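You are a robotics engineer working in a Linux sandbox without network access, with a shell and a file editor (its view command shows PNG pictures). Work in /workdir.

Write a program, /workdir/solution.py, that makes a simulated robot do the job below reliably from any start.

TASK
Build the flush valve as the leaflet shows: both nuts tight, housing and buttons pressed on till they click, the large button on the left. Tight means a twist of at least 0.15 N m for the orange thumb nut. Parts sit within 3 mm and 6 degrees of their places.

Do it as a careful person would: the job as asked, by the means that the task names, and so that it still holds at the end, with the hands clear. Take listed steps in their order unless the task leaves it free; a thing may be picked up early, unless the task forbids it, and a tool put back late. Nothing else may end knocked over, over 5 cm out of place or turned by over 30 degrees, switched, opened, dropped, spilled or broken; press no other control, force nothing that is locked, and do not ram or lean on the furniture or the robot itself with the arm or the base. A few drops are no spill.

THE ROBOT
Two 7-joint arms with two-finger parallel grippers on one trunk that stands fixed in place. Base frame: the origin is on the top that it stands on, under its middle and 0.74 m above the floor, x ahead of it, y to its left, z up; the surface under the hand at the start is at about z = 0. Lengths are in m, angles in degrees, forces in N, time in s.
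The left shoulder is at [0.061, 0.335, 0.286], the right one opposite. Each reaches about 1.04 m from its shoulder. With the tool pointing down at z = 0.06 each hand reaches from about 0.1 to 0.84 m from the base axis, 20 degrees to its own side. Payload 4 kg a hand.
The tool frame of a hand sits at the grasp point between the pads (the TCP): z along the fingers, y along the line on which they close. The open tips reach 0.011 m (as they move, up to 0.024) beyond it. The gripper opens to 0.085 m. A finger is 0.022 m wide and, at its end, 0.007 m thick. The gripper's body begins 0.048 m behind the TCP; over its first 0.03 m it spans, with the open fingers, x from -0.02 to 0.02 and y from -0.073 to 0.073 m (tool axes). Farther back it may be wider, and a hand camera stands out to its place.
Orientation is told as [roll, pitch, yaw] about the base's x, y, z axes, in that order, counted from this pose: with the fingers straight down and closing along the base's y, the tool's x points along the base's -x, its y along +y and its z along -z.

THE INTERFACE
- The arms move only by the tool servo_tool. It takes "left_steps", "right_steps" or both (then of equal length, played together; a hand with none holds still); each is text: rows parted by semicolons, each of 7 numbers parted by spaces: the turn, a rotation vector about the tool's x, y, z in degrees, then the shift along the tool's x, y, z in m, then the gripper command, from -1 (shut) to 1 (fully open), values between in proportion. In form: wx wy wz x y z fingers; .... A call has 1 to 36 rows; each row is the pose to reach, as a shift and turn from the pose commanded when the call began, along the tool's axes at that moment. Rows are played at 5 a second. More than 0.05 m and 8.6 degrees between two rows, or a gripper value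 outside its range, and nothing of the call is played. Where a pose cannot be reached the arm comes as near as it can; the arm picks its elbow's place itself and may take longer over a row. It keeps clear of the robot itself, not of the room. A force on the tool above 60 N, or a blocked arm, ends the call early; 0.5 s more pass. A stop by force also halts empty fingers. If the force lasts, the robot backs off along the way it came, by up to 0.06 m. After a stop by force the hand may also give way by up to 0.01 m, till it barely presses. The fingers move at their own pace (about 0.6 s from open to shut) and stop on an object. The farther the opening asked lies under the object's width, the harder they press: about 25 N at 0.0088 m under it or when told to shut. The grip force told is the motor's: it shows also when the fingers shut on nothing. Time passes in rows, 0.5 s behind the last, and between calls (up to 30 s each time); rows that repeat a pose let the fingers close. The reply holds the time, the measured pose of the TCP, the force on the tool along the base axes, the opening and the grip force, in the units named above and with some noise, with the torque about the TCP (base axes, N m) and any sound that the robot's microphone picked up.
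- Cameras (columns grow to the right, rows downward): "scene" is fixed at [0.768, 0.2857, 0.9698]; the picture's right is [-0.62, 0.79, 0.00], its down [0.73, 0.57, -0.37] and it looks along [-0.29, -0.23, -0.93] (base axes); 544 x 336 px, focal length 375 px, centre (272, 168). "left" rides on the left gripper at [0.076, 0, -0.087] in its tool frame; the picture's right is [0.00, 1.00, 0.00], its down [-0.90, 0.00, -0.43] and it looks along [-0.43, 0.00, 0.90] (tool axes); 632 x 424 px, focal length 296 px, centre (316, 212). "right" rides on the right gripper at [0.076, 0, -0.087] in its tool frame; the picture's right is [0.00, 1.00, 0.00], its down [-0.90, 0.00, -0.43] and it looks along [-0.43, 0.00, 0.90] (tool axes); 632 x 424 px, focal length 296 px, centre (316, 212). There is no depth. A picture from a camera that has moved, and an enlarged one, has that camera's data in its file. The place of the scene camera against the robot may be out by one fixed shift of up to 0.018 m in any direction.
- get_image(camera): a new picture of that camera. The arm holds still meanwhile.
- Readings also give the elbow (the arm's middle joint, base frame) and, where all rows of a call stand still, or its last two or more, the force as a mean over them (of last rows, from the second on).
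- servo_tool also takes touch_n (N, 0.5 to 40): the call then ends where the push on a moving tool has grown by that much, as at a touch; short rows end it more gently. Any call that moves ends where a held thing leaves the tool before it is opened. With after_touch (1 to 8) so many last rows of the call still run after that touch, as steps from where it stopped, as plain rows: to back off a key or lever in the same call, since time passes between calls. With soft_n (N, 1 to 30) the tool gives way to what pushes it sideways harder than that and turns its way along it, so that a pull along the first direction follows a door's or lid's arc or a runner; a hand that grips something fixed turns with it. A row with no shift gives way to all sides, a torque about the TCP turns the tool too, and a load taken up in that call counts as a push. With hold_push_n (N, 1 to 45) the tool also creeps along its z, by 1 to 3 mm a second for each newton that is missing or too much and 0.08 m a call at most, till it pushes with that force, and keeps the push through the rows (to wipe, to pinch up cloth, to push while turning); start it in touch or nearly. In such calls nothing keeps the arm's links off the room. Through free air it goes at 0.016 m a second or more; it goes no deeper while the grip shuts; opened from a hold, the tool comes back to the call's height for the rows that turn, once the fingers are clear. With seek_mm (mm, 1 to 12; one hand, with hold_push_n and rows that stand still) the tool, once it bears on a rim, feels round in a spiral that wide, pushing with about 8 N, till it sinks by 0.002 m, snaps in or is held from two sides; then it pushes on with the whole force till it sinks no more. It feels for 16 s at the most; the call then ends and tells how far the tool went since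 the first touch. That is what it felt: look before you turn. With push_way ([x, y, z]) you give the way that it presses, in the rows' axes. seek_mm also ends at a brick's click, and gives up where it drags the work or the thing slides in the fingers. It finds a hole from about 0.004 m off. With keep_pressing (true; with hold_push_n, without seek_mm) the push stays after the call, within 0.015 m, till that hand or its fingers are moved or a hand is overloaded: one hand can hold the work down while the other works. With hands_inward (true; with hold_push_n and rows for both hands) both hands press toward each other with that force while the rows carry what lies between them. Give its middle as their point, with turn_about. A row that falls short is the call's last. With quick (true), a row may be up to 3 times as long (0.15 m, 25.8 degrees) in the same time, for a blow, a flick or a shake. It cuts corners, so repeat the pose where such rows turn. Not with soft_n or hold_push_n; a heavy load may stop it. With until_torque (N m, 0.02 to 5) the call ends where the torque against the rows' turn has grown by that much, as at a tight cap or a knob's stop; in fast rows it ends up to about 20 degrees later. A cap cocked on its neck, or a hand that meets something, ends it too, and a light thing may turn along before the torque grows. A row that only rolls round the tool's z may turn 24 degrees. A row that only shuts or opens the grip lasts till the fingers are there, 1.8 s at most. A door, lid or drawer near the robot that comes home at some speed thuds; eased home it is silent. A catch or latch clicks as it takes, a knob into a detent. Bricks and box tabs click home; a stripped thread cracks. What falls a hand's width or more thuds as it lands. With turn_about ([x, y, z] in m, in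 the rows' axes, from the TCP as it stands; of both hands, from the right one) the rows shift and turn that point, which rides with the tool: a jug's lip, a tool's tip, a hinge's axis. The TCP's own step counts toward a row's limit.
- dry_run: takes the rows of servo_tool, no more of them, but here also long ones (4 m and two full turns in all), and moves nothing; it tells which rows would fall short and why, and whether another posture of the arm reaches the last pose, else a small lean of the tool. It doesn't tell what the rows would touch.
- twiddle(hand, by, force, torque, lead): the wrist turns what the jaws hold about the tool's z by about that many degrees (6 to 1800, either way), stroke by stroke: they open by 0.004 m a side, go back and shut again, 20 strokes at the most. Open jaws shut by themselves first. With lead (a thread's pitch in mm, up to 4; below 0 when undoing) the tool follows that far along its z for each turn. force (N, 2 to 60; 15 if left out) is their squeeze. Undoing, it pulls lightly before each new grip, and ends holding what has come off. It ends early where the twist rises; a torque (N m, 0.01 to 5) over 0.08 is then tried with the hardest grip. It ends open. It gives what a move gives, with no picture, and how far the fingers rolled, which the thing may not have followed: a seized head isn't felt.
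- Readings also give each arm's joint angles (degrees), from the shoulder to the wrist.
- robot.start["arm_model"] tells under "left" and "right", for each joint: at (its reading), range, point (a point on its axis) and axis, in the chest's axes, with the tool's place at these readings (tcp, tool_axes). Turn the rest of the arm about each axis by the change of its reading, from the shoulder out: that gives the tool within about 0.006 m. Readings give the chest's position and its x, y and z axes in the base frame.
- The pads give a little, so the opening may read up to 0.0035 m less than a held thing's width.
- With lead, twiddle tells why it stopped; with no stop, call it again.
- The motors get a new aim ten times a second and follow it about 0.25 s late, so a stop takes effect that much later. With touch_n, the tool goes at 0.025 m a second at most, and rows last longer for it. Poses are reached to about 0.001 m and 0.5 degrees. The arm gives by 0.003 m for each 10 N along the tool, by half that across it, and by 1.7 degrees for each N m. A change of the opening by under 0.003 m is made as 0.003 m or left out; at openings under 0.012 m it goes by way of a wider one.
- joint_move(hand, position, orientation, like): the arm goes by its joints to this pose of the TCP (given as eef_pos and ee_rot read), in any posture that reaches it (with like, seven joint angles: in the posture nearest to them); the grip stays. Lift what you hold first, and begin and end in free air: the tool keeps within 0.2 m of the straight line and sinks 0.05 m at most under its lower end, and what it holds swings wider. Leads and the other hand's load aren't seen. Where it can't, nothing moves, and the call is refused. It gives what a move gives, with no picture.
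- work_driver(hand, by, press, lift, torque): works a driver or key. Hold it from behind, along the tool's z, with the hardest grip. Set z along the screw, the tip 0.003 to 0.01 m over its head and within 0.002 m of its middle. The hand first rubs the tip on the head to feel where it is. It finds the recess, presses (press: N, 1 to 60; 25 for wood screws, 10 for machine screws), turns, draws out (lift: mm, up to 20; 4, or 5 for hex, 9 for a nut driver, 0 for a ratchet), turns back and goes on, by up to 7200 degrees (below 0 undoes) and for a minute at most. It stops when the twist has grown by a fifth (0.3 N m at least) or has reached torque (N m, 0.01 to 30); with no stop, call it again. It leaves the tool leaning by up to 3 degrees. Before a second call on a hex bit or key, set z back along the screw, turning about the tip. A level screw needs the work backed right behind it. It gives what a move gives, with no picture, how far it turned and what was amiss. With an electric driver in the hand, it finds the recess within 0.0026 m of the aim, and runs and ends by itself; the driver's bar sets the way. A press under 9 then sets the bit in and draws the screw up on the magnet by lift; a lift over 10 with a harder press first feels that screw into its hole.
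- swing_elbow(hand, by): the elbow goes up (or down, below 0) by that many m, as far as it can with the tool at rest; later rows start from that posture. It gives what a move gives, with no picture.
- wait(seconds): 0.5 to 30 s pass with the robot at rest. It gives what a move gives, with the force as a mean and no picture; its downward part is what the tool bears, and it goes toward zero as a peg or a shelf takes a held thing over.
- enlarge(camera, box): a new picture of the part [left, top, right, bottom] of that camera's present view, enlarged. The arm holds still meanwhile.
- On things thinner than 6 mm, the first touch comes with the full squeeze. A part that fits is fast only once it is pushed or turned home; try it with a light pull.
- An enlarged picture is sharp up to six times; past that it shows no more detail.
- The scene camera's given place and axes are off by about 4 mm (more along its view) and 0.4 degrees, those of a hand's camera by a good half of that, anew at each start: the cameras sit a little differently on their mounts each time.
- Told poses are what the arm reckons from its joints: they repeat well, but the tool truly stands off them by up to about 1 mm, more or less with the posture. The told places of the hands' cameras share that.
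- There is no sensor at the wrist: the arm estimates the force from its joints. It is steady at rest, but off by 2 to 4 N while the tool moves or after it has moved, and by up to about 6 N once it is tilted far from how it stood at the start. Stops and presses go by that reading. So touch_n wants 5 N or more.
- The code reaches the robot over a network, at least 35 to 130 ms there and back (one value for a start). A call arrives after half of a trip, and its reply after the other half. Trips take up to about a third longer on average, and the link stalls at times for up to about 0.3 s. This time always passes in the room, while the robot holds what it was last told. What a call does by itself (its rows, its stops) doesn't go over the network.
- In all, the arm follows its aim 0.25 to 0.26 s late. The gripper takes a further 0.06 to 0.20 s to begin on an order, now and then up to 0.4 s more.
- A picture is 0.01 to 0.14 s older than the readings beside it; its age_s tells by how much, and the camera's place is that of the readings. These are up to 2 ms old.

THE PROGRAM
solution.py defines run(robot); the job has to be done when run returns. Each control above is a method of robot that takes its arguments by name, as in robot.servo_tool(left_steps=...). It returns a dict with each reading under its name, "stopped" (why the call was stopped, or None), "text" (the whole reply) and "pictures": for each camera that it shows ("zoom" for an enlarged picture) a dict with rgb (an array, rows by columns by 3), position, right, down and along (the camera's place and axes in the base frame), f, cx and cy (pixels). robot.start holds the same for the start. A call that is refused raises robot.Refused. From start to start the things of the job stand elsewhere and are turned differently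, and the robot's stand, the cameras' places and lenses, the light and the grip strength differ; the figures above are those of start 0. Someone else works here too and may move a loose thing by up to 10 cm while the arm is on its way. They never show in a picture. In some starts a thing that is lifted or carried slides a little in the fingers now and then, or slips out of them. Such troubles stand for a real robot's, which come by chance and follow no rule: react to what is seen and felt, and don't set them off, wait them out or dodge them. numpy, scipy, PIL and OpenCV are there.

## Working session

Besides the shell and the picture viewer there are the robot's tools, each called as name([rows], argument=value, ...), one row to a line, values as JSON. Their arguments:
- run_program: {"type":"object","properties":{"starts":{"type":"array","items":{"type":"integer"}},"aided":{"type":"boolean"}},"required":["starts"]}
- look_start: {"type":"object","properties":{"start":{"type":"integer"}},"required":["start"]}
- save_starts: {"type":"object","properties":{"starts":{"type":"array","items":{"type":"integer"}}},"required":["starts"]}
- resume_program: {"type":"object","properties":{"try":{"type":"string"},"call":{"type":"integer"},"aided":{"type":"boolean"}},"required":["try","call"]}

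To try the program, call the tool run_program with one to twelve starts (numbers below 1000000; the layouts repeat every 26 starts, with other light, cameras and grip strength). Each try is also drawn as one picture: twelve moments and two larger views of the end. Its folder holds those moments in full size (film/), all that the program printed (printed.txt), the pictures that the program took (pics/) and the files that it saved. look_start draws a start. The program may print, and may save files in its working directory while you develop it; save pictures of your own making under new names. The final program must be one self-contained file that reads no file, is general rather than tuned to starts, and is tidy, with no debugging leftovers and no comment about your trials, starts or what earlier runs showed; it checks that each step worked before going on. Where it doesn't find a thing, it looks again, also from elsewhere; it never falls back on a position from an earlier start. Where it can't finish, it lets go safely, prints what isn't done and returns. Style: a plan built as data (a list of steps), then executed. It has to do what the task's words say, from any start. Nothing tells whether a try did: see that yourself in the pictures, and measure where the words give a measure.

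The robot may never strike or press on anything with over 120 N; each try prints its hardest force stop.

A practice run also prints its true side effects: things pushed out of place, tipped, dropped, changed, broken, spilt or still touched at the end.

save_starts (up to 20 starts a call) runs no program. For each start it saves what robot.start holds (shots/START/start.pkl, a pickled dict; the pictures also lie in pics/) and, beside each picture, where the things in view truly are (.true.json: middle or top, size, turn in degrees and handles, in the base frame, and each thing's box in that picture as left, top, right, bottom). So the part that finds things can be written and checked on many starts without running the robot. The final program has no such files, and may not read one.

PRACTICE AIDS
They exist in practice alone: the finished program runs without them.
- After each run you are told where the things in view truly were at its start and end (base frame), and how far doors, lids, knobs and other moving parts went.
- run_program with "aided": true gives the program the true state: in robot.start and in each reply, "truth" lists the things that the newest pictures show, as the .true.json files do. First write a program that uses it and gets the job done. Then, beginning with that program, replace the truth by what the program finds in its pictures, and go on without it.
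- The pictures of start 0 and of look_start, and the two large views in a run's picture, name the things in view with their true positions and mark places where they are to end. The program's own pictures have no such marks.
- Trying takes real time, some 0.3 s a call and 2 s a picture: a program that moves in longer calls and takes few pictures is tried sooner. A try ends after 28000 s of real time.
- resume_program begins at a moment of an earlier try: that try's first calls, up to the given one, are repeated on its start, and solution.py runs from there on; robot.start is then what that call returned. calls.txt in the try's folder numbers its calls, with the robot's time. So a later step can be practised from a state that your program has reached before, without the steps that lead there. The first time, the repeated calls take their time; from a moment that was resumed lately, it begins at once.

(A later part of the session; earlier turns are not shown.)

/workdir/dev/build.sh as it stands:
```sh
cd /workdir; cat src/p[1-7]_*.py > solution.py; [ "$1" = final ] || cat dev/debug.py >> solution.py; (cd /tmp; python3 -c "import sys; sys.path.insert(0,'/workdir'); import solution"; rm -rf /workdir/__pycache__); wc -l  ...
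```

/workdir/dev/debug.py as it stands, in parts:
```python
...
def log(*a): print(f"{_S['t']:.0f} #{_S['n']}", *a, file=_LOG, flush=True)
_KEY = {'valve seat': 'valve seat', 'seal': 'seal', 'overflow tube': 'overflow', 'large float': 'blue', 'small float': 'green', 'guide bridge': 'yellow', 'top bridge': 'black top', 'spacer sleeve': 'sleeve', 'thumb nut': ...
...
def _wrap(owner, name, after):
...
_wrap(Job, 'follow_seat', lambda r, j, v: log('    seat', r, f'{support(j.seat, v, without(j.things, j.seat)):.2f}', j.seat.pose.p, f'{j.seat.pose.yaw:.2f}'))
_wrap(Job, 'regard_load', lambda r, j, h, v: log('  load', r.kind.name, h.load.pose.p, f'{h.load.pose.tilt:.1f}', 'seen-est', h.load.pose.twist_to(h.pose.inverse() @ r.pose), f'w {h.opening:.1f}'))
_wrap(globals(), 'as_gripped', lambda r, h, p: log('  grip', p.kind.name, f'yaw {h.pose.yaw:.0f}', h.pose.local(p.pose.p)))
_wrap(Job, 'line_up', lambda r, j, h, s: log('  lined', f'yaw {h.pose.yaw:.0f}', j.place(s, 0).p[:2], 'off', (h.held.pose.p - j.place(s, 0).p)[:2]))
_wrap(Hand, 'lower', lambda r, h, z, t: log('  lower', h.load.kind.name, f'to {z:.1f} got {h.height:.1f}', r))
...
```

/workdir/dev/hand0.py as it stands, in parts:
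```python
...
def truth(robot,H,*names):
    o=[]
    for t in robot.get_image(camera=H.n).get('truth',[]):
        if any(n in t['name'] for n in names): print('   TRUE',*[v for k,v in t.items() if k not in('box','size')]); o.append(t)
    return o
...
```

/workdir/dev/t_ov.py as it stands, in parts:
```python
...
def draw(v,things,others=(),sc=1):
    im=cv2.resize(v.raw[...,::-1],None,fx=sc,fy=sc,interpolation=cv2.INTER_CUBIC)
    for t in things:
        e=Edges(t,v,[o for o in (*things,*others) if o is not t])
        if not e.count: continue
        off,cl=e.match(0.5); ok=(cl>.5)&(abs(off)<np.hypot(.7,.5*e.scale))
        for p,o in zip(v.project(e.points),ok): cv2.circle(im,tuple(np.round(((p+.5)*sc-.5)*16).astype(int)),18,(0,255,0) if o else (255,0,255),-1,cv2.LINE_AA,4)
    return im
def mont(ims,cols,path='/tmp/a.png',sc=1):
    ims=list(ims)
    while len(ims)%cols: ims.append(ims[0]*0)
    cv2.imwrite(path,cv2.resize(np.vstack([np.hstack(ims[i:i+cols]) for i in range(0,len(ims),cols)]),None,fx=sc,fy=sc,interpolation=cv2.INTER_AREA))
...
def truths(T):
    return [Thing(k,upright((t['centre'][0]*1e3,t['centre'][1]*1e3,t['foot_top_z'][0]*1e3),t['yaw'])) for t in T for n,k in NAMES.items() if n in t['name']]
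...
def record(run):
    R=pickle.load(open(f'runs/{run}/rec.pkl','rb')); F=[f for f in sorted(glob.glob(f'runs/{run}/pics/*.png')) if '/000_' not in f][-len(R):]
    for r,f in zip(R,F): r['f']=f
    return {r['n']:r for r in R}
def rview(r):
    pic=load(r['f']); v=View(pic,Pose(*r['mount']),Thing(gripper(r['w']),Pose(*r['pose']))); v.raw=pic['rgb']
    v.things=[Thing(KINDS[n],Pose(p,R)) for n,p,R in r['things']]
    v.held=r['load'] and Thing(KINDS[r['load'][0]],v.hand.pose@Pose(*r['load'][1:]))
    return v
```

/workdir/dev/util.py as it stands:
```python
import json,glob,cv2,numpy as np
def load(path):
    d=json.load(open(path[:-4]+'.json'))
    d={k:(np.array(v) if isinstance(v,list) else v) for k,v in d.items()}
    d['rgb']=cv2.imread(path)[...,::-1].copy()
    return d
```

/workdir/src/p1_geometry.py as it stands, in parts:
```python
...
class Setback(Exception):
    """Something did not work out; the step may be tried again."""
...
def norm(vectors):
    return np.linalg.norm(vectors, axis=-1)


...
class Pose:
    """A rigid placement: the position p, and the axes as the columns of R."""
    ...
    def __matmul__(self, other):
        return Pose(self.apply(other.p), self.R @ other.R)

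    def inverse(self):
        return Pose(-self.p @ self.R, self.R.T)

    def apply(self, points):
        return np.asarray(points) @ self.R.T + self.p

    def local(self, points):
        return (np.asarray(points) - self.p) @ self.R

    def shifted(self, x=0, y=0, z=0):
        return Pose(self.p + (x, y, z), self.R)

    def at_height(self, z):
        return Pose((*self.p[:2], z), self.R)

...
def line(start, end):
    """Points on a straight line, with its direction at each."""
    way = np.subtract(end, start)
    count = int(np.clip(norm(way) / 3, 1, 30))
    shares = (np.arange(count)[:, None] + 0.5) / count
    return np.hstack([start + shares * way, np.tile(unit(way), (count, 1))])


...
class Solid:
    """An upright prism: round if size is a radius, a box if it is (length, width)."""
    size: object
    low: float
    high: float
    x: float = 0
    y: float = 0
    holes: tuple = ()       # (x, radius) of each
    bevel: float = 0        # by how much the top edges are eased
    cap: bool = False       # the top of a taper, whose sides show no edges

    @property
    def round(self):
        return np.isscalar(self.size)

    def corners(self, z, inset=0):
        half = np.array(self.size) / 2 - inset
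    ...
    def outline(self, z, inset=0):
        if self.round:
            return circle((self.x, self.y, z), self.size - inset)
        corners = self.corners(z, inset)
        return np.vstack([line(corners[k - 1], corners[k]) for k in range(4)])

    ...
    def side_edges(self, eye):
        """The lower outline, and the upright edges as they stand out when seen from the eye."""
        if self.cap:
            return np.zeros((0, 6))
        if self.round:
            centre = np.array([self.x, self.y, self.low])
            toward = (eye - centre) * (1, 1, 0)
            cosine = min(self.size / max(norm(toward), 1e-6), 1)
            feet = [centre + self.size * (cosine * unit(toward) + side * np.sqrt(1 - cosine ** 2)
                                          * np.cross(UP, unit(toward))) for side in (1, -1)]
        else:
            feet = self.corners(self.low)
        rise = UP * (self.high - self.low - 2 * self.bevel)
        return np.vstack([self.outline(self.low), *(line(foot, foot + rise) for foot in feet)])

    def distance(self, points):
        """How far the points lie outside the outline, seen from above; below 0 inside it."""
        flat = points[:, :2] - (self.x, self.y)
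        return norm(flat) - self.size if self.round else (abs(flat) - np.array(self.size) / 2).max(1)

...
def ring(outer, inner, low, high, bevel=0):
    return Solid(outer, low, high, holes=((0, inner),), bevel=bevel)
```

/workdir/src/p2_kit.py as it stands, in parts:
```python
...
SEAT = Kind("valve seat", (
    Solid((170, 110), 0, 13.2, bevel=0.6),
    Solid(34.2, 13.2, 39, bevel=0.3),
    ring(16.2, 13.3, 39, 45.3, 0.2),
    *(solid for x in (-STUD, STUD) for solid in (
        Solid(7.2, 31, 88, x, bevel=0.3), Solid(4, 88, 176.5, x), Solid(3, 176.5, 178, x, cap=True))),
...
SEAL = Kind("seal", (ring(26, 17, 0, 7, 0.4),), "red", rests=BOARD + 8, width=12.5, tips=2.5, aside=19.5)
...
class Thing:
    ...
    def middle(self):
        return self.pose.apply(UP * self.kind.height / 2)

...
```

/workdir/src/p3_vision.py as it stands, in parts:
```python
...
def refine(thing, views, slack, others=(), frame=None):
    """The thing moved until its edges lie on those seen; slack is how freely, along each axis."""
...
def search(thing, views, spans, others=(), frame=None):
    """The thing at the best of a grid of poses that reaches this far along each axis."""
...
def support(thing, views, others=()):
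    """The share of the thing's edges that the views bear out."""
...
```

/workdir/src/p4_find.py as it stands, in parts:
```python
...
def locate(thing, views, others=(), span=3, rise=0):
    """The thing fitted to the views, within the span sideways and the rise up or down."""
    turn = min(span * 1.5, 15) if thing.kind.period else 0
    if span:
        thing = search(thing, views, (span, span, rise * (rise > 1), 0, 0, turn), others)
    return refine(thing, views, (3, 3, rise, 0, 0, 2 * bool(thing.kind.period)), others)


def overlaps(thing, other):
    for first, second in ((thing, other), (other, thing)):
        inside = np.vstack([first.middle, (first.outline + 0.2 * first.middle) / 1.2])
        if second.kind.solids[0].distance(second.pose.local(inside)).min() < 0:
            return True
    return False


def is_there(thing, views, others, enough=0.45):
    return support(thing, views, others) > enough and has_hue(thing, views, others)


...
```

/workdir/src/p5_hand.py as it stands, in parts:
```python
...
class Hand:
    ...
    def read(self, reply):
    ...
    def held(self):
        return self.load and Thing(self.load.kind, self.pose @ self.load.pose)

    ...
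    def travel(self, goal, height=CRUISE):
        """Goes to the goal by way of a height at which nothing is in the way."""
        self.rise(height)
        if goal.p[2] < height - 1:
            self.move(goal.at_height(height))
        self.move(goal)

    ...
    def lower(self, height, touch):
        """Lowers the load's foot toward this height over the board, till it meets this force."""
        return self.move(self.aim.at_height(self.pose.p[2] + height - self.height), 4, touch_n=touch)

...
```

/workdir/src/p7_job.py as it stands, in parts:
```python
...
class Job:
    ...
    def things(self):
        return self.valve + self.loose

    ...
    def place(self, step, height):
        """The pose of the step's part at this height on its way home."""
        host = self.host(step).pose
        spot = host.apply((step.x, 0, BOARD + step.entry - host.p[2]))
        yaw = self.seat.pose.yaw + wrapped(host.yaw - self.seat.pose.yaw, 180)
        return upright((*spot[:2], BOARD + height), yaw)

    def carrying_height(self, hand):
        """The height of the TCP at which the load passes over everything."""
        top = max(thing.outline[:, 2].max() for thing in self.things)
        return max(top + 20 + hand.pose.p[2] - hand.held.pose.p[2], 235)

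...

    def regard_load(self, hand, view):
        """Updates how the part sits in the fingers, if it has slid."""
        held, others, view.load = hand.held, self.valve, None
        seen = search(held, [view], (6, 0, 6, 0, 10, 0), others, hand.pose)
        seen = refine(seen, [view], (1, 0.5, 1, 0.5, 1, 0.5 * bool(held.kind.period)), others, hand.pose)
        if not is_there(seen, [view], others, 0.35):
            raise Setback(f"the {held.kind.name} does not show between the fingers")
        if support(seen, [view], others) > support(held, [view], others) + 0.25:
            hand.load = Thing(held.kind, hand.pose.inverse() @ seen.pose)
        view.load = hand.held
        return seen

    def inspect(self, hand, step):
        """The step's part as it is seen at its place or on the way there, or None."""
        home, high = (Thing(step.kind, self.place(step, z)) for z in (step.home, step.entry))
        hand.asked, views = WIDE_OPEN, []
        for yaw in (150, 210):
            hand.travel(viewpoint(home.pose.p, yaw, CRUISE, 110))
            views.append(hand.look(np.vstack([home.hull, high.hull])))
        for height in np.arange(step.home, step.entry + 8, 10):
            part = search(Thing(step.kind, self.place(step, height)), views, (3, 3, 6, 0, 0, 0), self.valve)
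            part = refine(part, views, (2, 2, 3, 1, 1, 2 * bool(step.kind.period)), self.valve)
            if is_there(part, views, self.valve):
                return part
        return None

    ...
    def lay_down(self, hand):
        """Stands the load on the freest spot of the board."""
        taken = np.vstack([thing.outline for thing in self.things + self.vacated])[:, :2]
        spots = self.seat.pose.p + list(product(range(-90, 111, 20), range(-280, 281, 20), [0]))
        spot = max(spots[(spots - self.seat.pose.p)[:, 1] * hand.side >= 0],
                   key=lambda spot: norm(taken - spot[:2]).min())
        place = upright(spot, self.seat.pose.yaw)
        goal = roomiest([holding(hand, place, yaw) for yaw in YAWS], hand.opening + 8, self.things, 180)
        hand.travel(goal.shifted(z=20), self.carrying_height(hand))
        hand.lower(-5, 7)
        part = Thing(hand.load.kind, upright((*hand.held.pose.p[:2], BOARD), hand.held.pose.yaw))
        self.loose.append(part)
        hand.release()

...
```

View /tmp/a.png

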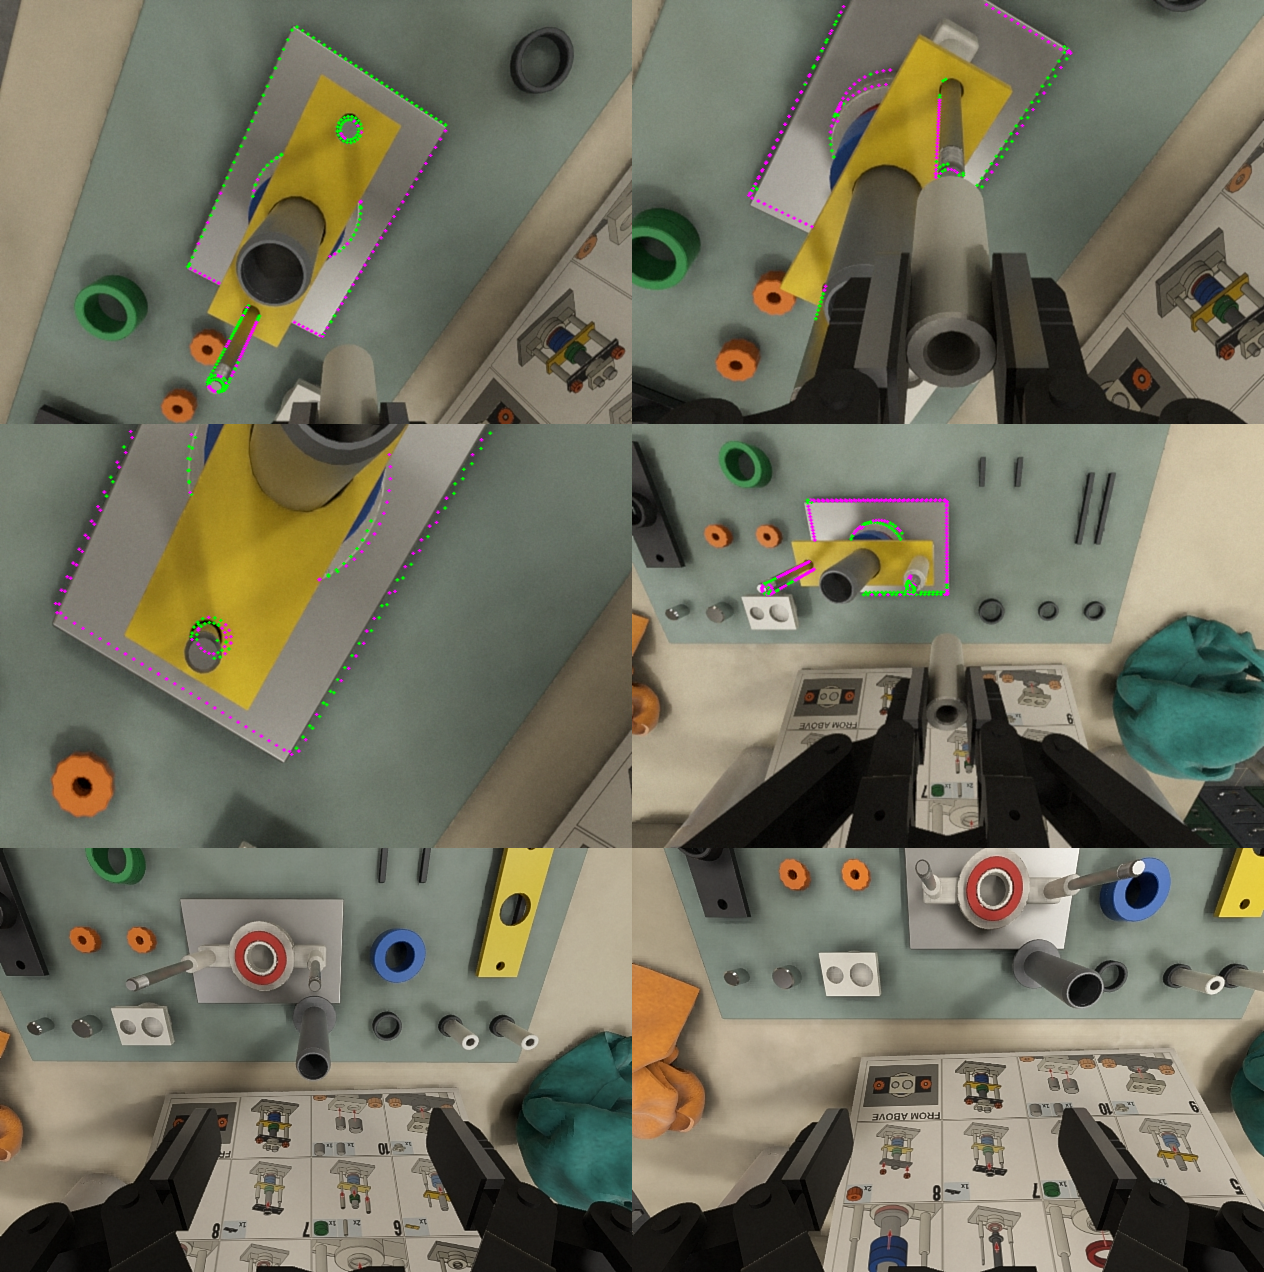

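```bash
cd /workdir && cat > /tmp/t.py <<'E'
exec(open('dev/t_ov.py').read())
R=record('021_start49'); ims=[]
for n in (176,189,203,206,218,232,234):
    r=R[n]; print(n, r['pose'][0], [ (t['centre'],t['yaw'],t['tilt'],t['foot_top_z']) for t in r['truth'] if 'valve seat' in t['name']])
    pic=load(r['f']); print('   ', r['f'], pic.get('age_s'), pic['f'])
for n in (203,232):
    v=rview(R[n]); v.load=v.held
    T=truths(R[n]['truth']); s=[t for t in T if t.kind is SEAT]
    ims.append(draw(v,s,v.things[1:],1.5))
    ims.append(draw(v,v.things[:5],v.things[5:],1.5))
mont(ims,2)
E
python3 /tmp/t.py; cat runs/021_start49/calls.txt | sed -n 226,240p | cut -c1-220
```

```text
176 [399.7 139.1 234.8] [([0.459, 0.064, 0.099], 90.0, 0, [0.01, 0.188])]
    runs/021_start49/pics/203_zoom.png 0.095 518.8
189 [489.1  80.2 265. ] [([0.459, 0.064, 0.099], 90.0, 0, [0.01, 0.188])]
    runs/021_start49/pics/217_zoom.png 0.084 601.2
203 [421.3  72.8 273.3] [([0.459, 0.064, 0.099], 90.0, 0, [0.01, 0.188])]
    runs/021_start49/pics/232_zoom.png 0.098 490.3
206 [459.6   8.5 269.8] [([0.459, 0.064, 0.099], 90.0, 0, [0.01, 0.188])]
    runs/021_start49/pics/235_zoom.png 0.106 651.0
218 [489.5  25.4 264.1] [([0.459, 0.064, 0.099], 90.0, 0, [0.01, 0.188])]
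    runs/021_start49/pics/249_zoom.png 0.079 712.1
232 [422.1 180.9 272.4] [([0.459, 0.064, 0.099], 90.0, 0, [0.01, 0.188])]
    runs/021_start49/pics/264_zoom.png 0.108 777.1
234 [443.2 -18.1 311.4] [([0.459, 0.064, 0.099], 90.0, 0, [0.01, 0.188])]
    runs/021_start49/pics/266_right.png 0.088 296.3
226 339.9 s enlarge
227 341.2 s servo_tool
228 342.3 s servo_tool
229 342.4 s enlarge
230 344.2 s servo_tool
231 347.7 s servo_tool
232 347.8 s enlarge
233 350.3 s servo_tool
234 350.4 s get_image
235 356.9 s servo_tool
236 357.0 s get_image
237 362.9 s servo_tool
238 366.2 s servo_tool
239 368.2 s servo_tool
240 370.1 s servo_tool
```

View /tmp/a.png

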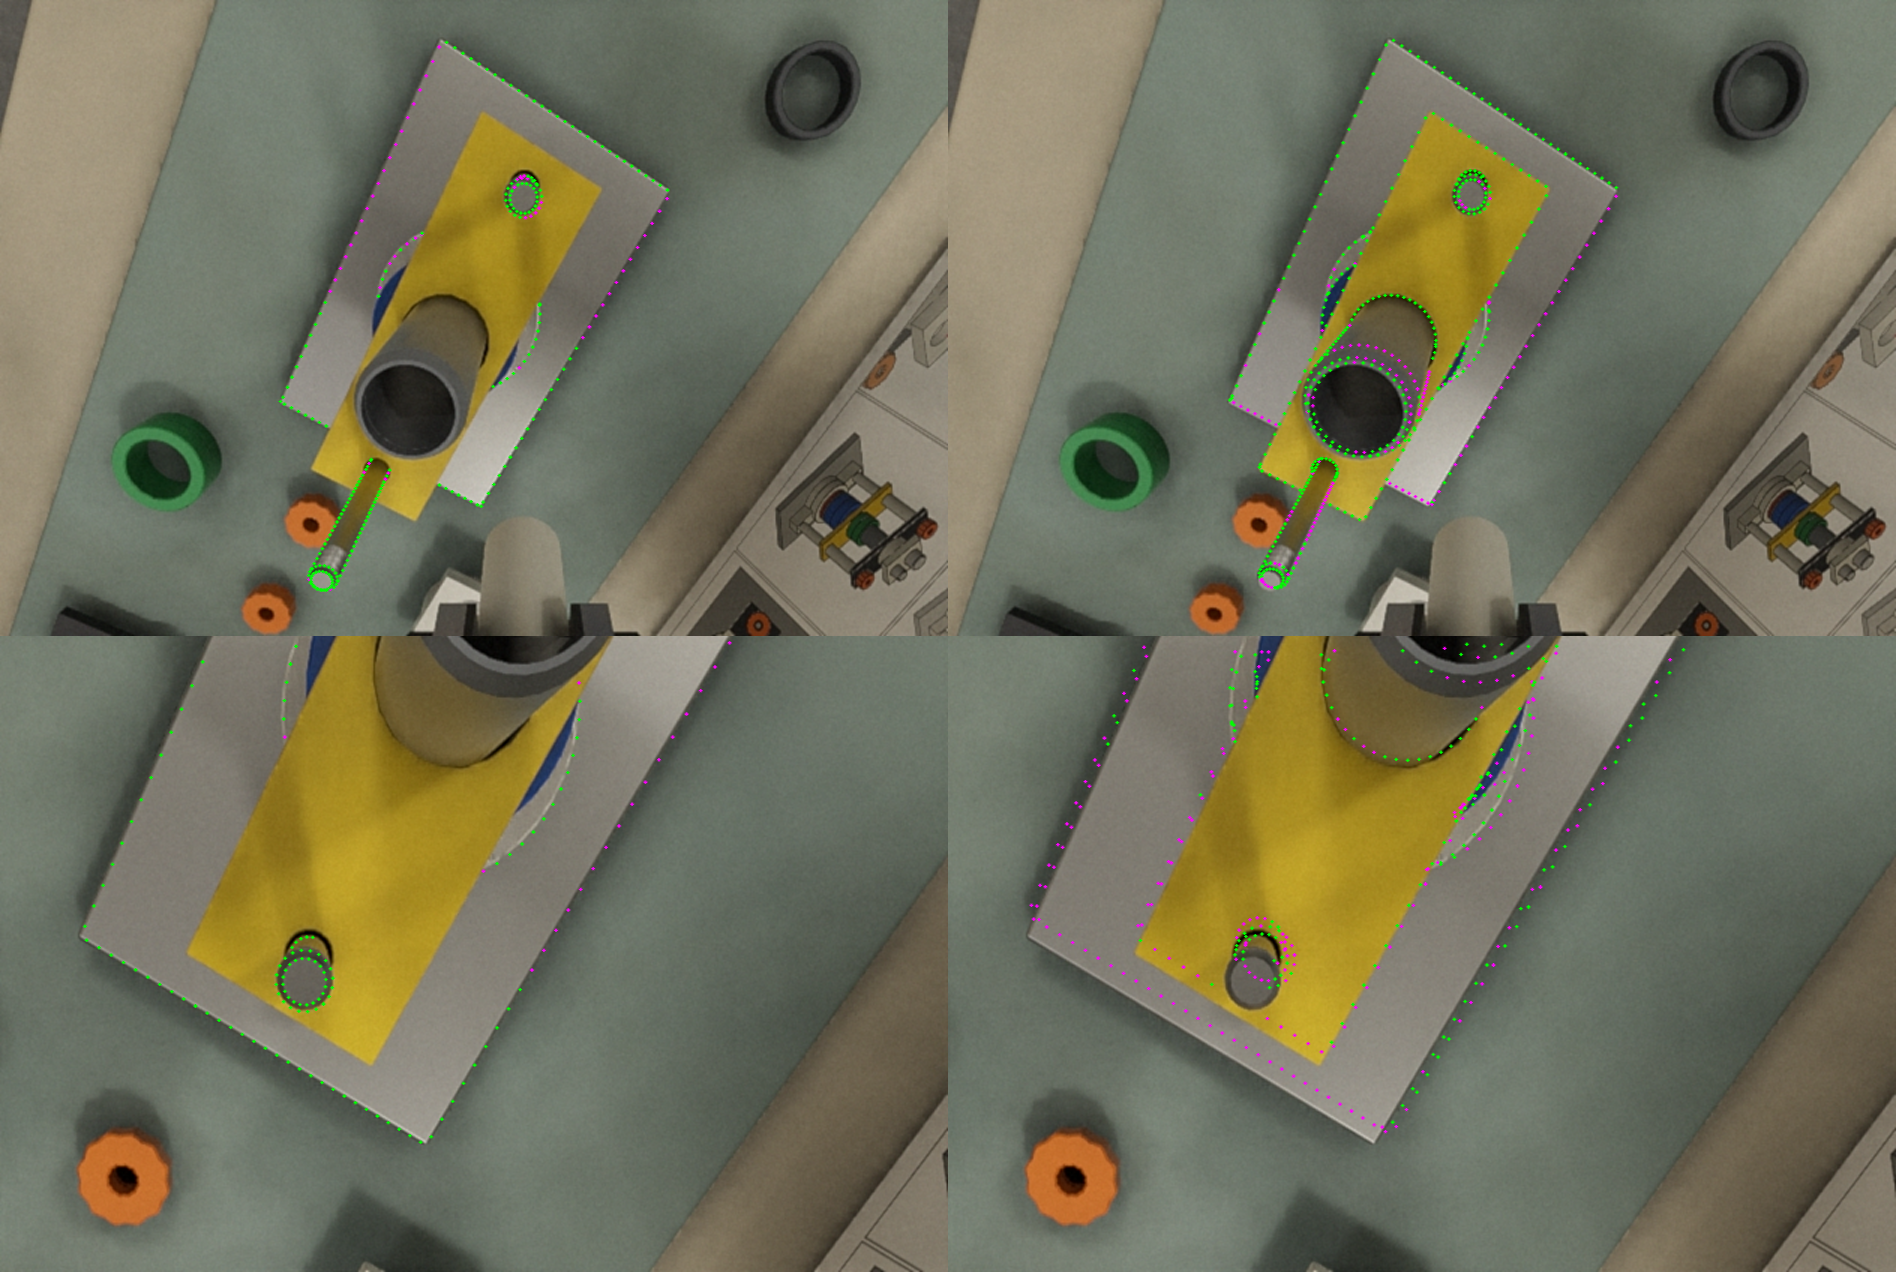

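```bash
cd /workdir && cat > /tmp/t.py <<'E'
exec(open('dev/t_ov.py').read())
R=record('021_start49')
for n in (46,122,176,203,232,234):
    M=R[n]['things'][0][2]; print(n, abs(M@M.T-np.eye(3)).max())
E
python3 /tmp/t.py; awk '/SURVEY right/{f=1} f' runs/021_start51/log.txt | cut -c1-170 | head -48; grep -n -B6 -A14 "left the tool" runs/021_start50/log.txt | cut -c1-170
```

```text
46 2.220446049250313e-16
122 5.191504071078157e-08
176 6.910117498692969e-05
203 0.008395985748963275
232 0.09633279230409952
234 0.09633279230409952
74 #32 SURVEY right [ 2.1  2.1  6.  -0.  -0.1  0.2] [459.1 -36.2  10. ] 13
80 #34     see seal True 0.93 at [ 543.4 -180.4   18. ] tilt 0.0 err [-1.6 -0.4 -0.5] truetilt 0
83 #37     see seal True 0.88 at [ 544.1 -181.6   18. ] tilt 0.0 err [-0.9 -1.6 -0.5] truetilt 0
85 #39      servo_tool 10 [ 543.1 -200.3   43.8] F [ 1.6  1.4 -0.4]   
85 #40     see seal True 0.89 at [ 543.7 -181.3   16.8] tilt 0.0 err [-1.3 -1.3 -1.7] truetilt 0
87 #41   grip seal yaw 180 [ -0.5 -19.4 -27.5]
88 #43     see seal True 0.86 at [ 542.4 -181.1   42.9] tilt 4.4 err [-1.4 -1.1 -0.6] truetilt 0
88 #43   load seal [  1.2 -19.2 -26.3] 4.5 seen-est [0. 0. 0. 0. 0. 0.] w 12.4
93 #46     seat True 0.85 [458.8 -35.9  10. ] 90.12
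97 #49     see seal True 0.89 at [458.8 -35.   72.6] tilt 1.1 err [-1.3  0.1 -0.9] truetilt 5
97 #49   load seal [  1.2 -19.2 -26.3] 4.5 seen-est [-0.2 -0.3 -0.2 -0.3  0.9  0. ] w 12.4
97 #49     seat True 0.79 [458.9 -35.7  10. ] 90.19
98 #51   lined yaw 135 [458.9 -35.7] off [-0.2  0.6]
100 #52      servo_tool 7 [444.7 -48.8  80.5] F [0.2 0.2 1.8] the force on the tool changed   
100 #52   lower seal to 41.0 got 44.2 True
101 #53      servo_tool 6 [444.6 -48.7  80.5] F [0.1 0.4 1.1] the force on the tool changed   
101 #53   lower seal to 41.0 got 44.2 True
109 #54      servo_tool 9 3 [443.1 -48.8  80.3] F [0.6 0.  0.5] it sank and bears again, or is {'the right tool went since the first touch': [-0.0017, -0.0002, -0.0001]} 
112 #57     seat True 0.85 [459.  -35.6  10. ] 90.04
116 #60     see seal True 0.87 at [459.6 -36.4  73.7] tilt 0.2 err [-1.4 -0.4 -0.8] truetilt 5
116 #60   load seal [  1.2 -19.2 -26.3] 4.5 seen-est [ 0.5 -0.  -0.2 -0.2  0.   0. ] w 12.0
116 #60     seat True 0.79 [458.9 -35.6  10. ] 90.07
118 #62   lined yaw 135 [458.9 -35.6] off [ 0.4 -0.7]
119 #63      servo_tool 7 [445.3 -49.6  82.2] F [-0.1 -1.4  0.6] the force on the tool changed   
119 #63   lower seal to 41.0 got 46.0 True
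121 #64      servo_tool 6 [445.  -49.4  80.3] F [-0.1 -1.5  1.2] the force on the tool changed   
121 #64   lower seal to 41.0 got 44.1 True
138 #65      servo_tool 9 4 [441.5 -45.5  80.3] F [-8.8 -5.7  8.9]  {'the right tool went since the first touch': [-0.0036, 0.0038, 0.0001]} time: 137.8 left_eef_pos: [0.
147 #72     see seal True 0.70 at [456.6 -34.2  52.2] tilt 1.7 err [-0.5 -1.2 -2.3] truetilt 10
147 #72   inspect seal [ 1.4  2.3  2.2 -1.4  1.   0. ]
147 #72   ! fit Setback('the seal does not sit at its place')
153 #77     see seal True 0.71 at [456.5 -34.5  51.5] tilt 1.4 err [-0.5 -1.4 -3. ] truetilt 10
153 #77   inspect seal [ 1.1  2.4  1.5 -1.1  0.9  0. ]
156 #79     see overflow tube True 0.90 at [ 374.1 -180.1   10. ] tilt 0.0 err [-0.9 -0.1 -0.5] truetilt 0
159 #82     see overflow tube True 0.80 at [ 374.1 -181.1   10. ] tilt 0.0 err [-0.9 -1.1 -0.5] truetilt 0
163 #84      servo_tool 10 [ 374.8 -181.3  148.3] F [ 1.7 -1.3  0.4]   
163 #85     see overflow tube True 0.75 at [ 374.3 -180.7    9.6] tilt 0.0 err [-0.7 -0.7 -0.9] truetilt 0
164 #86   grip overflow tube yaw -180 [   0.8   -0.2 -139.3]
166 #88     see overflow tube True 0.74 at [ 373.2 -181.2   30.6] tilt 0.5 err [-2.3 -0.5 -3.9] truetilt 0
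166 #88   load overflow tube [   0.8    0.  -139.3] 0.0 seen-est [ 0.6 -0.  -2.5 -0.1  0.4 -0. ] w 28.8
170 #91     seat True 0.82 [459.1 -35.6  10. ] 90.07
173 #94     see overflow tube True 0.72 at [458.9 -35.2  73.8] tilt 0.5 err [-0.7 -0.8 -1.7] truetilt 0
173 #94   load overflow tube [   0.8    0.  -139.3] 0.0 seen-est [-0.1 -0.4  0.3 -0.4  0.  -0. ] w 28.8
173 #94     seat True 0.72 [459.3 -35.8  10. ] 90.10
174 #95   lined yaw -135 [459.3 -35.8] off [-0.6  0.5]
176 #96      servo_tool 7 [459.8 -35.4 184.9] F [ 1.4 -0.5  0.1]   
176 #96   lower overflow tube to 35.3 got 35.6 False
177 #97      servo_tool 8 [460.1 -34.8 182.8] F [1.1 0.3 0.6] the force on the tool changed   
151-329 #232     see top bridge True 0.82 at [505.3 239.8  18. ] tilt 0.0 err [ 0.3 -0.2 -0. ] truetilt 0
152-332 #234      servo_tool 10 [503.9 240.1  38.3] F [-1.   0.4  0.3]   
153-332 #235     see top bridge True 0.82 at [504.5 239.8  17.1] tilt 0.0 err [-0.5 -0.2 -0.9] truetilt 0
154-334 #236   grip top bridge yaw -180 [ -0.6   0.  -21.7]
155-335 #238     see top bridge True 0.74 at [504.9 239.2  41.5] tilt 0.3 err [-0.  -0.8 -0.5] truetilt 0
156-335 #238   load top bridge [ -0.6   0.  -21.7] 0.2 seen-est [ 0.1 -0.5  0.1 -0.1  0.2 -0. ] w 44.1
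157:337 #239      servo_tool [503.7 240.1 192.1] F [-0.2 -0.2 -0.9] the held thing left the tool;   
158-337 #239   ! line_up Setback('the part slipped out of the fingers')
159-337 #239   ! fit Setback('the part slipped out of the fingers')
160-342 #245     see top bridge True 0.77 at [505.4 237.5  18. ] tilt 0.0 err [-0.6  0.5 -0. ] truetilt 0
161-347 #247     see top bridge True 0.84 at [505.1 237.4  17.8] tilt 0.0 err [-0.9  0.4 -0.2] truetilt 0
162-351 #250     see top bridge True 0.84 at [505.7 237.3  17.8] tilt 0.0 err [-0.3  0.3 -0.2] truetilt 0
163-354 #252      servo_tool 10 [505.3 237.4  38.1] F [0.5 0.1 1.1]   
164-354 #253     see top bridge True 0.82 at [505.1 237.1  17.2] tilt 0.0 err [-0.9  0.1 -0.8] truetilt 0
165-356 #254   grip top bridge yaw -178 [  0.3   0.1 -21.3]
166-357 #256     see top bridge True 0.77 at [504.9 237.4  41.7] tilt 0.3 err [-0.  -0.6 -1.3] truetilt 0
167-357 #256   load top bridge [  0.3   0.  -21.3] 0.0 seen-est [ 0.2 -0.  -0.1  0.   0.3 -0. ] w 44.1
168-363 #259     seat True 0.42 [459.5 -36.3  10. ] 90.25
169-367 #262     see top bridge True 0.81 at [459.8 -35.6 200.6] tilt 0.2 err [-0.2 -0.5 -0.4] truetilt 0
170-367 #262   load top bridge [  0.1  -0.4 -26.6] 0.2 seen-est [0. 0. 0. 0. 0. 0.] w 44.1
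171-367 #262     seat False 0.43 [459.5 -36.3  10. ] 90.25
```

```bash
cd /workdir && python3 - <<'E'
import re
s=open('src/p1_geometry.py').read()
s=s.replace('''        return Pose(self.apply(other.p), self.R @ other.R)
''','''        axes = self.R @ other.R
        return Pose(self.apply(other.p), 1.5 * axes - 0.5 * axes @ axes.T @ axes)   # kept orthonormal
''')
open('src/p1_geometry.py','w').write(s)
E
cat > /tmp/t.py <<'E'
exec(open('dev/t_ov.py').read())
ims=[]
for run,n in (('021_start49',43),('021_start51',43),('021_start48',43),('021_start48',49)):
    R=record(run); v=rview(R[n]); ims.append(draw(v,[v.held],[],1.5))
mont(ims,2)
E
python3 /tmp/t.py
```

```text
(no output)
```

View /tmp/a.png

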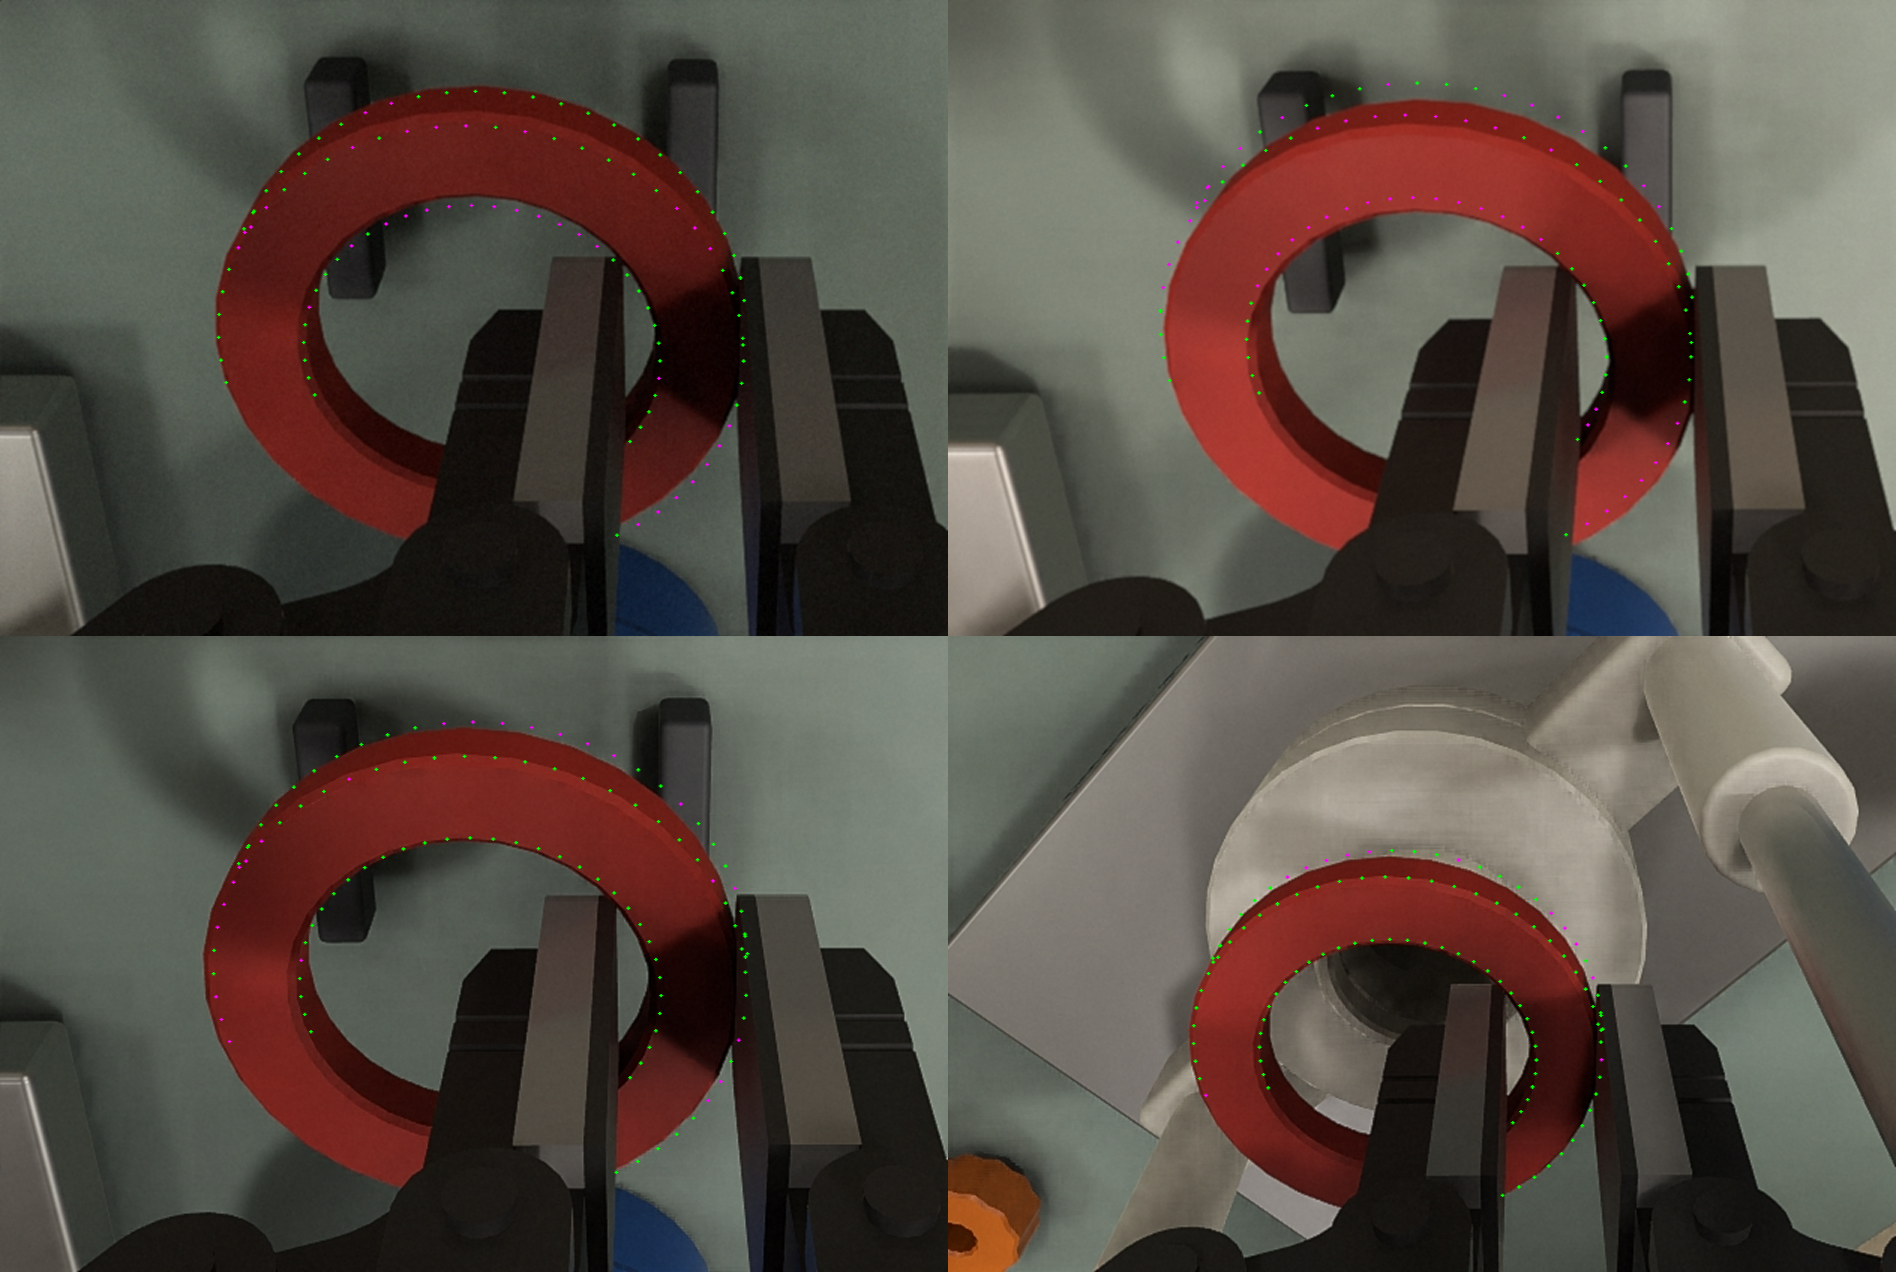

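```bash
cd /workdir && python3 - <<'E'
s=open('src/p1_geometry.py').read()
s=s.replace("bevel: float = 0        # by how much the top edges are eased","bevel: float = 0        # by how much its edges are eased")
s=s.replace("return np.vstack([self.outline(self.low), *(line(foot, foot + rise) for foot in feet)])","return np.vstack([self.outline(self.low + self.bevel, self.bevel),\n                          *(line(foot, foot + rise) for foot in feet)])")
open('src/p1_geometry.py','w').write(s)
E
cat > /tmp/t.py <<'E'
exec(open('dev/t_ov.py').read())
from multiprocessing import Pool
sets=[]
for run in ('021_start48','021_start49','021_start50','021_start51'):
    R=record(run); ns=[n for n in R if 33<=n<=43]
    sets.append([rview(R[n]) for n in ns])
def ev(a):
    o,i,h,b=a
    k=replace(SEAL,solids=(ring(o,i,0,h,b),)); out=[]
    for V in sets:
        t=Thing(k,[t for t in V[3].things if t.kind is SEAL][0].pose) if 0 else Thing(k,[t for t in V[0].things if t.kind is SEAL][0].pose)
        t=locate(t,V[:3],(),3,1); t=refine(t,V[:3],(3,3,3,0,0,0))
        v=V[3]; hd=Thing(k,v.held.pose)
        s=search(hd,[v],(3,0,3,0,0,0),(),v.hand.pose); s=refine(s,[v],(2,1,2,0,0,0),(),v.hand.pose); s2=refine(s,[v],(2,1,2,1,3,0),(),v.hand.pose)
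        out.append([support(t,V[:3]),t.pose.p[2]-18,support(s,[v]),(s.pose.p-hd.pose.p)[2],s2.pose.tilt])
    return a,np.mean(out,0)
with Pool(8) as p:
    for a,r in p.map(ev,[(26,17,h,b) for h in (6,6.5,7,8) for b in (0.3,0.5,0.8,1.1)]): print(a,r)
E
nproc; python3 /tmp/t.py; python3 - <<'E'
import json,glob
t=json.load(open('/workdir/runs/019_start40/truth.json'))
for u in t: print(u['name'][:40],u['size'] if 'size' in u else '',u['foot_top_z'])
print(t[0].keys())
E
```

```text
2
red valve seal [0.052, 0.052, 0.007] [0.018, 0.025]
grey overflow tube [0.052, 0.052, 0.149] [0.01, 0.159]
large blue float [0.054, 0.054, 0.03] [0.01, 0.04]
small green float [0.044, 0.044, 0.024] [0.01, 0.034]
yellow guide bridge [0.136, 0.044, 0.008] [0.018, 0.026]
black top bridge [0.136, 0.044, 0.024] [0.018, 0.042]
white spacer sleeve [0.018, 0.018, 0.06] [0.01, 0.07]
white spacer sleeve [0.018, 0.018, 0.06] [0.01, 0.07]
orange thumb nut [0.027, 0.027, 0.016] [0.01, 0.026]
orange thumb nut [0.027, 0.027, 0.016] [0.01, 0.026]
white button housing [0.06, 0.046, 0.028] [0.01, 0.038]
large chrome button [0.024, 0.024, 0.022] [0.01, 0.032]
small chrome button [0.017, 0.017, 0.022] [0.01, 0.032]
valve seat [0.17, 0.11, 0.178] [0.01, 0.188]
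flush valve kit board [0.66, 0.28, 0.024] [0.0, 0.024]
valve leaflet [0.42, 0.193, 0.265] [0.0, 0.265]
dict_keys(['name', 'centre', 'size', 'yaw', 'tilt', 'foot_top_z'])multiprocessing.pool.RemoteTraceback: 
"""
Traceback (most recent call last):
  File "/tmp/t.py", line 11, in ev
    t=Thing(k,[t for t in V[3].things if t.kind is SEAL][0].pose) if 0 else Thing(k,[t for t in V[0].things if t.kind is SEAL][0].pose)
                                                                                    ~~~~~~~~~~~~~~~~~~~~~~~~~~~~~~~~~~~~~~~~~~^^^
IndexError: list index out of range
"""

The above exception was the direct cause of the following exception:

Traceback (most recent call last):
  File "/tmp/t.py", line 18, in <module>
    for a,r in p.map(ev,[(26,17,h,b) for h in (6,6.5,7,8) for b in (0.3,0.5,0.8,1.1)]): print(a,r)
               ~~~~~^^^^^^^^^^^^^^^^^^^^^^^^^^^^^^^^^^^^^^^^^^^^^^^^^^^^^^^^^^^^^^^^^^
IndexError: list index out of range
```

```bash
cd /workdir && cat > /tmp/t.py <<'E'
exec(open('dev/t_ov.py').read())
sets=[]
for run in ('021_start48','021_start49','021_start50','021_start51'):
    R=record(run); n0=[n for n in R if R[n]['load']][0]; ns=[n for n in R if n<=n0][-4:]
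    sets.append([rview(R[n]) for n in ns])
def ev(a):
    o,i,h,b=a
    k=replace(SEAL,solids=(ring(o,i,0,h,b),)); out=[]
    for V in sets:
        t=Thing(k,V[3].held.pose.at_height(18))
        t=locate(t,V[:3],(),3,1); t=refine(t,V[:3],(3,3,3,0,0,0))
        v=V[3]; hd=Thing(k,v.held.pose)
        s=search(hd,[v],(3,0,3,0,0,0),(),v.hand.pose); s=refine(s,[v],(2,1,2,0,0,0),(),v.hand.pose); s2=refine(s,[v],(2,1,2,1,3,0),(),v.hand.pose)
        out.append([support(t,V[:3]),t.pose.p[2]-18,support(s,[v]),(s.pose.p-hd.pose.p)[2],s2.pose.tilt])
    return a,np.mean(out,0)
for a in [(26,17,7,b) for b in (0.3,0.5,0.7,0.9)]+[(26.3,16.7,7,b) for b in (0.5,0.7,0.9)]+[(26.3,17,7,.7),(26,16.7,7,.7)]: print(*ev(a))
E
time python3 /tmp/t.py
```

```text
(26, 17, 7, 0.3) [ 0.9  -0.37  0.87 -0.34  0.74]
(26, 17, 7, 0.5) [0.88 0.32 0.87 1.15 0.42]
(26, 17, 7, 0.7) [0.76 1.1  0.77 1.85 0.47]
(26, 17, 7, 0.9) [0.7  1.34 0.66 2.43 0.32]
(26.3, 16.7, 7, 0.5) [ 0.9  -0.43  0.86 -0.49  0.44]
(26.3, 16.7, 7, 0.7) [0.88 0.21 0.87 0.97 0.4 ]
(26.3, 16.7, 7, 0.9) [0.8  1.17 0.82 1.86 0.29]
(26.3, 17, 7, 0.7) [0.86 0.52 0.83 0.86 0.36]
(26, 16.7, 7, 0.7) [0.79 0.72 0.85 2.18 0.34]
real	0m4.329s
user	0m4.411s
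sys	0m0.108s
```

```bash
cd /workdir && python3 - <<'E'
s=open('src/p7_job.py').read()
a=s.index("    def regard_load"); b=s.index("    def inspect")
s=s[:a]+'''    def regard_load(self, hand, view):
        """Updates how the part sits in the fingers: as it did, or where it has slid."""
        held, others, view.load = hand.held, self.valve, None
        turn = 0.5 * bool(held.kind.period)
        steady = refine(search(held, [view], (2, 1, 0, 0, 0, 0), others, hand.pose),
                        [view], (1, 0.5, 0.2, 0, 0.2, turn), others, hand.pose)
        slid = refine(search(held, [view], (7, 0, 12, 0, 10, 0), others, hand.pose),
                      [view], (1, 0.5, 2, 0, 1, turn), others, hand.pose)
        seen = slid if support(slid, [view], others) > support(steady, [view], others) + 0.12 else steady
        if not is_there(seen, [view], others, 0.35):
            raise Setback(f"the {held.kind.name} does not show between the fingers")
        hand.load = Thing(held.kind, hand.pose.inverse() @ seen.pose)
        view.load = hand.held

'''+s[b:]
s=s.replace('''        hand.travel(goal.shifted(z=20), self.carrying_height(hand))
        hand.lower(-5, 7)
''','''        height = self.carrying_height(hand)
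        hand.travel(goal.at_height(height), height)
        hand.lower(-5, 7)
''')
open('src/p7_job.py','w').write(s)
s=open('src/p4_find.py').read()
s=s.replace('''    for first, second in ((thing, other), (other, thing)):
        inside = np.vstack([first.middle, (first.outline + 0.2 * first.middle) / 1.2])
        if second.kind.solids[0].distance(second.pose.local(inside)).min() < 0:
            return True
    return False
''','''    return any(second.kind.solids[0].distance(second.pose.local(first.middle[None]))[0] < 5
               for first, second in ((thing, other), (other, thing)))
''')
open('src/p4_find.py','w').write(s)
s=open('dev/debug.py').read()
a=s.index("_wrap(Job, 'regard_load'"); b=s.index("_wrap(globals(), 'as_gripped'")
s=s[:a]+'''def _true(k, near):
    c = [u for u in _S['truth'] if _KEY[k.name] in u['name']]
    return min(c, key=lambda u: norm(np.array(u['centre']) * 1e3 - near)) if c else None
def _regard(r, j, h, v):
    u = _true(h.load.kind, h.held.middle); g = _S['grip'].middle
    log('  load', h.load.kind.name, 'moved', h.load.middle - g, f'{h.load.pose.tilt:.1f}', 'true', u and h.pose.local(np.array(u['centre']) * 1e3) - g, u and u['tilt'], f'w {h.opening:.1f}')
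_wrap(Job, 'regard_load', _regard)
'''+s[b:]
s=s.replace("lambda r, h, p: log('  grip'","lambda r, h, p: _S.update(grip=r) or log('  grip'")
s=s.replace('''_wrap(Job, 'line_up', lambda r, j, h, s: log('  lined', f'yaw {h.pose.yaw:.0f}', j.place(s, 0).p[:2], 'off', (h.held.pose.p - j.place(s, 0).p)[:2]))''','''_wrap(Job, 'line_up', lambda r, j, h, s: log('  lined', f'yaw {h.pose.yaw:.0f}', j.place(s, 0).p[:2], 'off', (h.held.pose.p - j.place(s, 0).p)[:2]))''')
open('dev/debug.py','w').write(s)
E
sh dev/build.sh
```

```text
1239 solution.py
```

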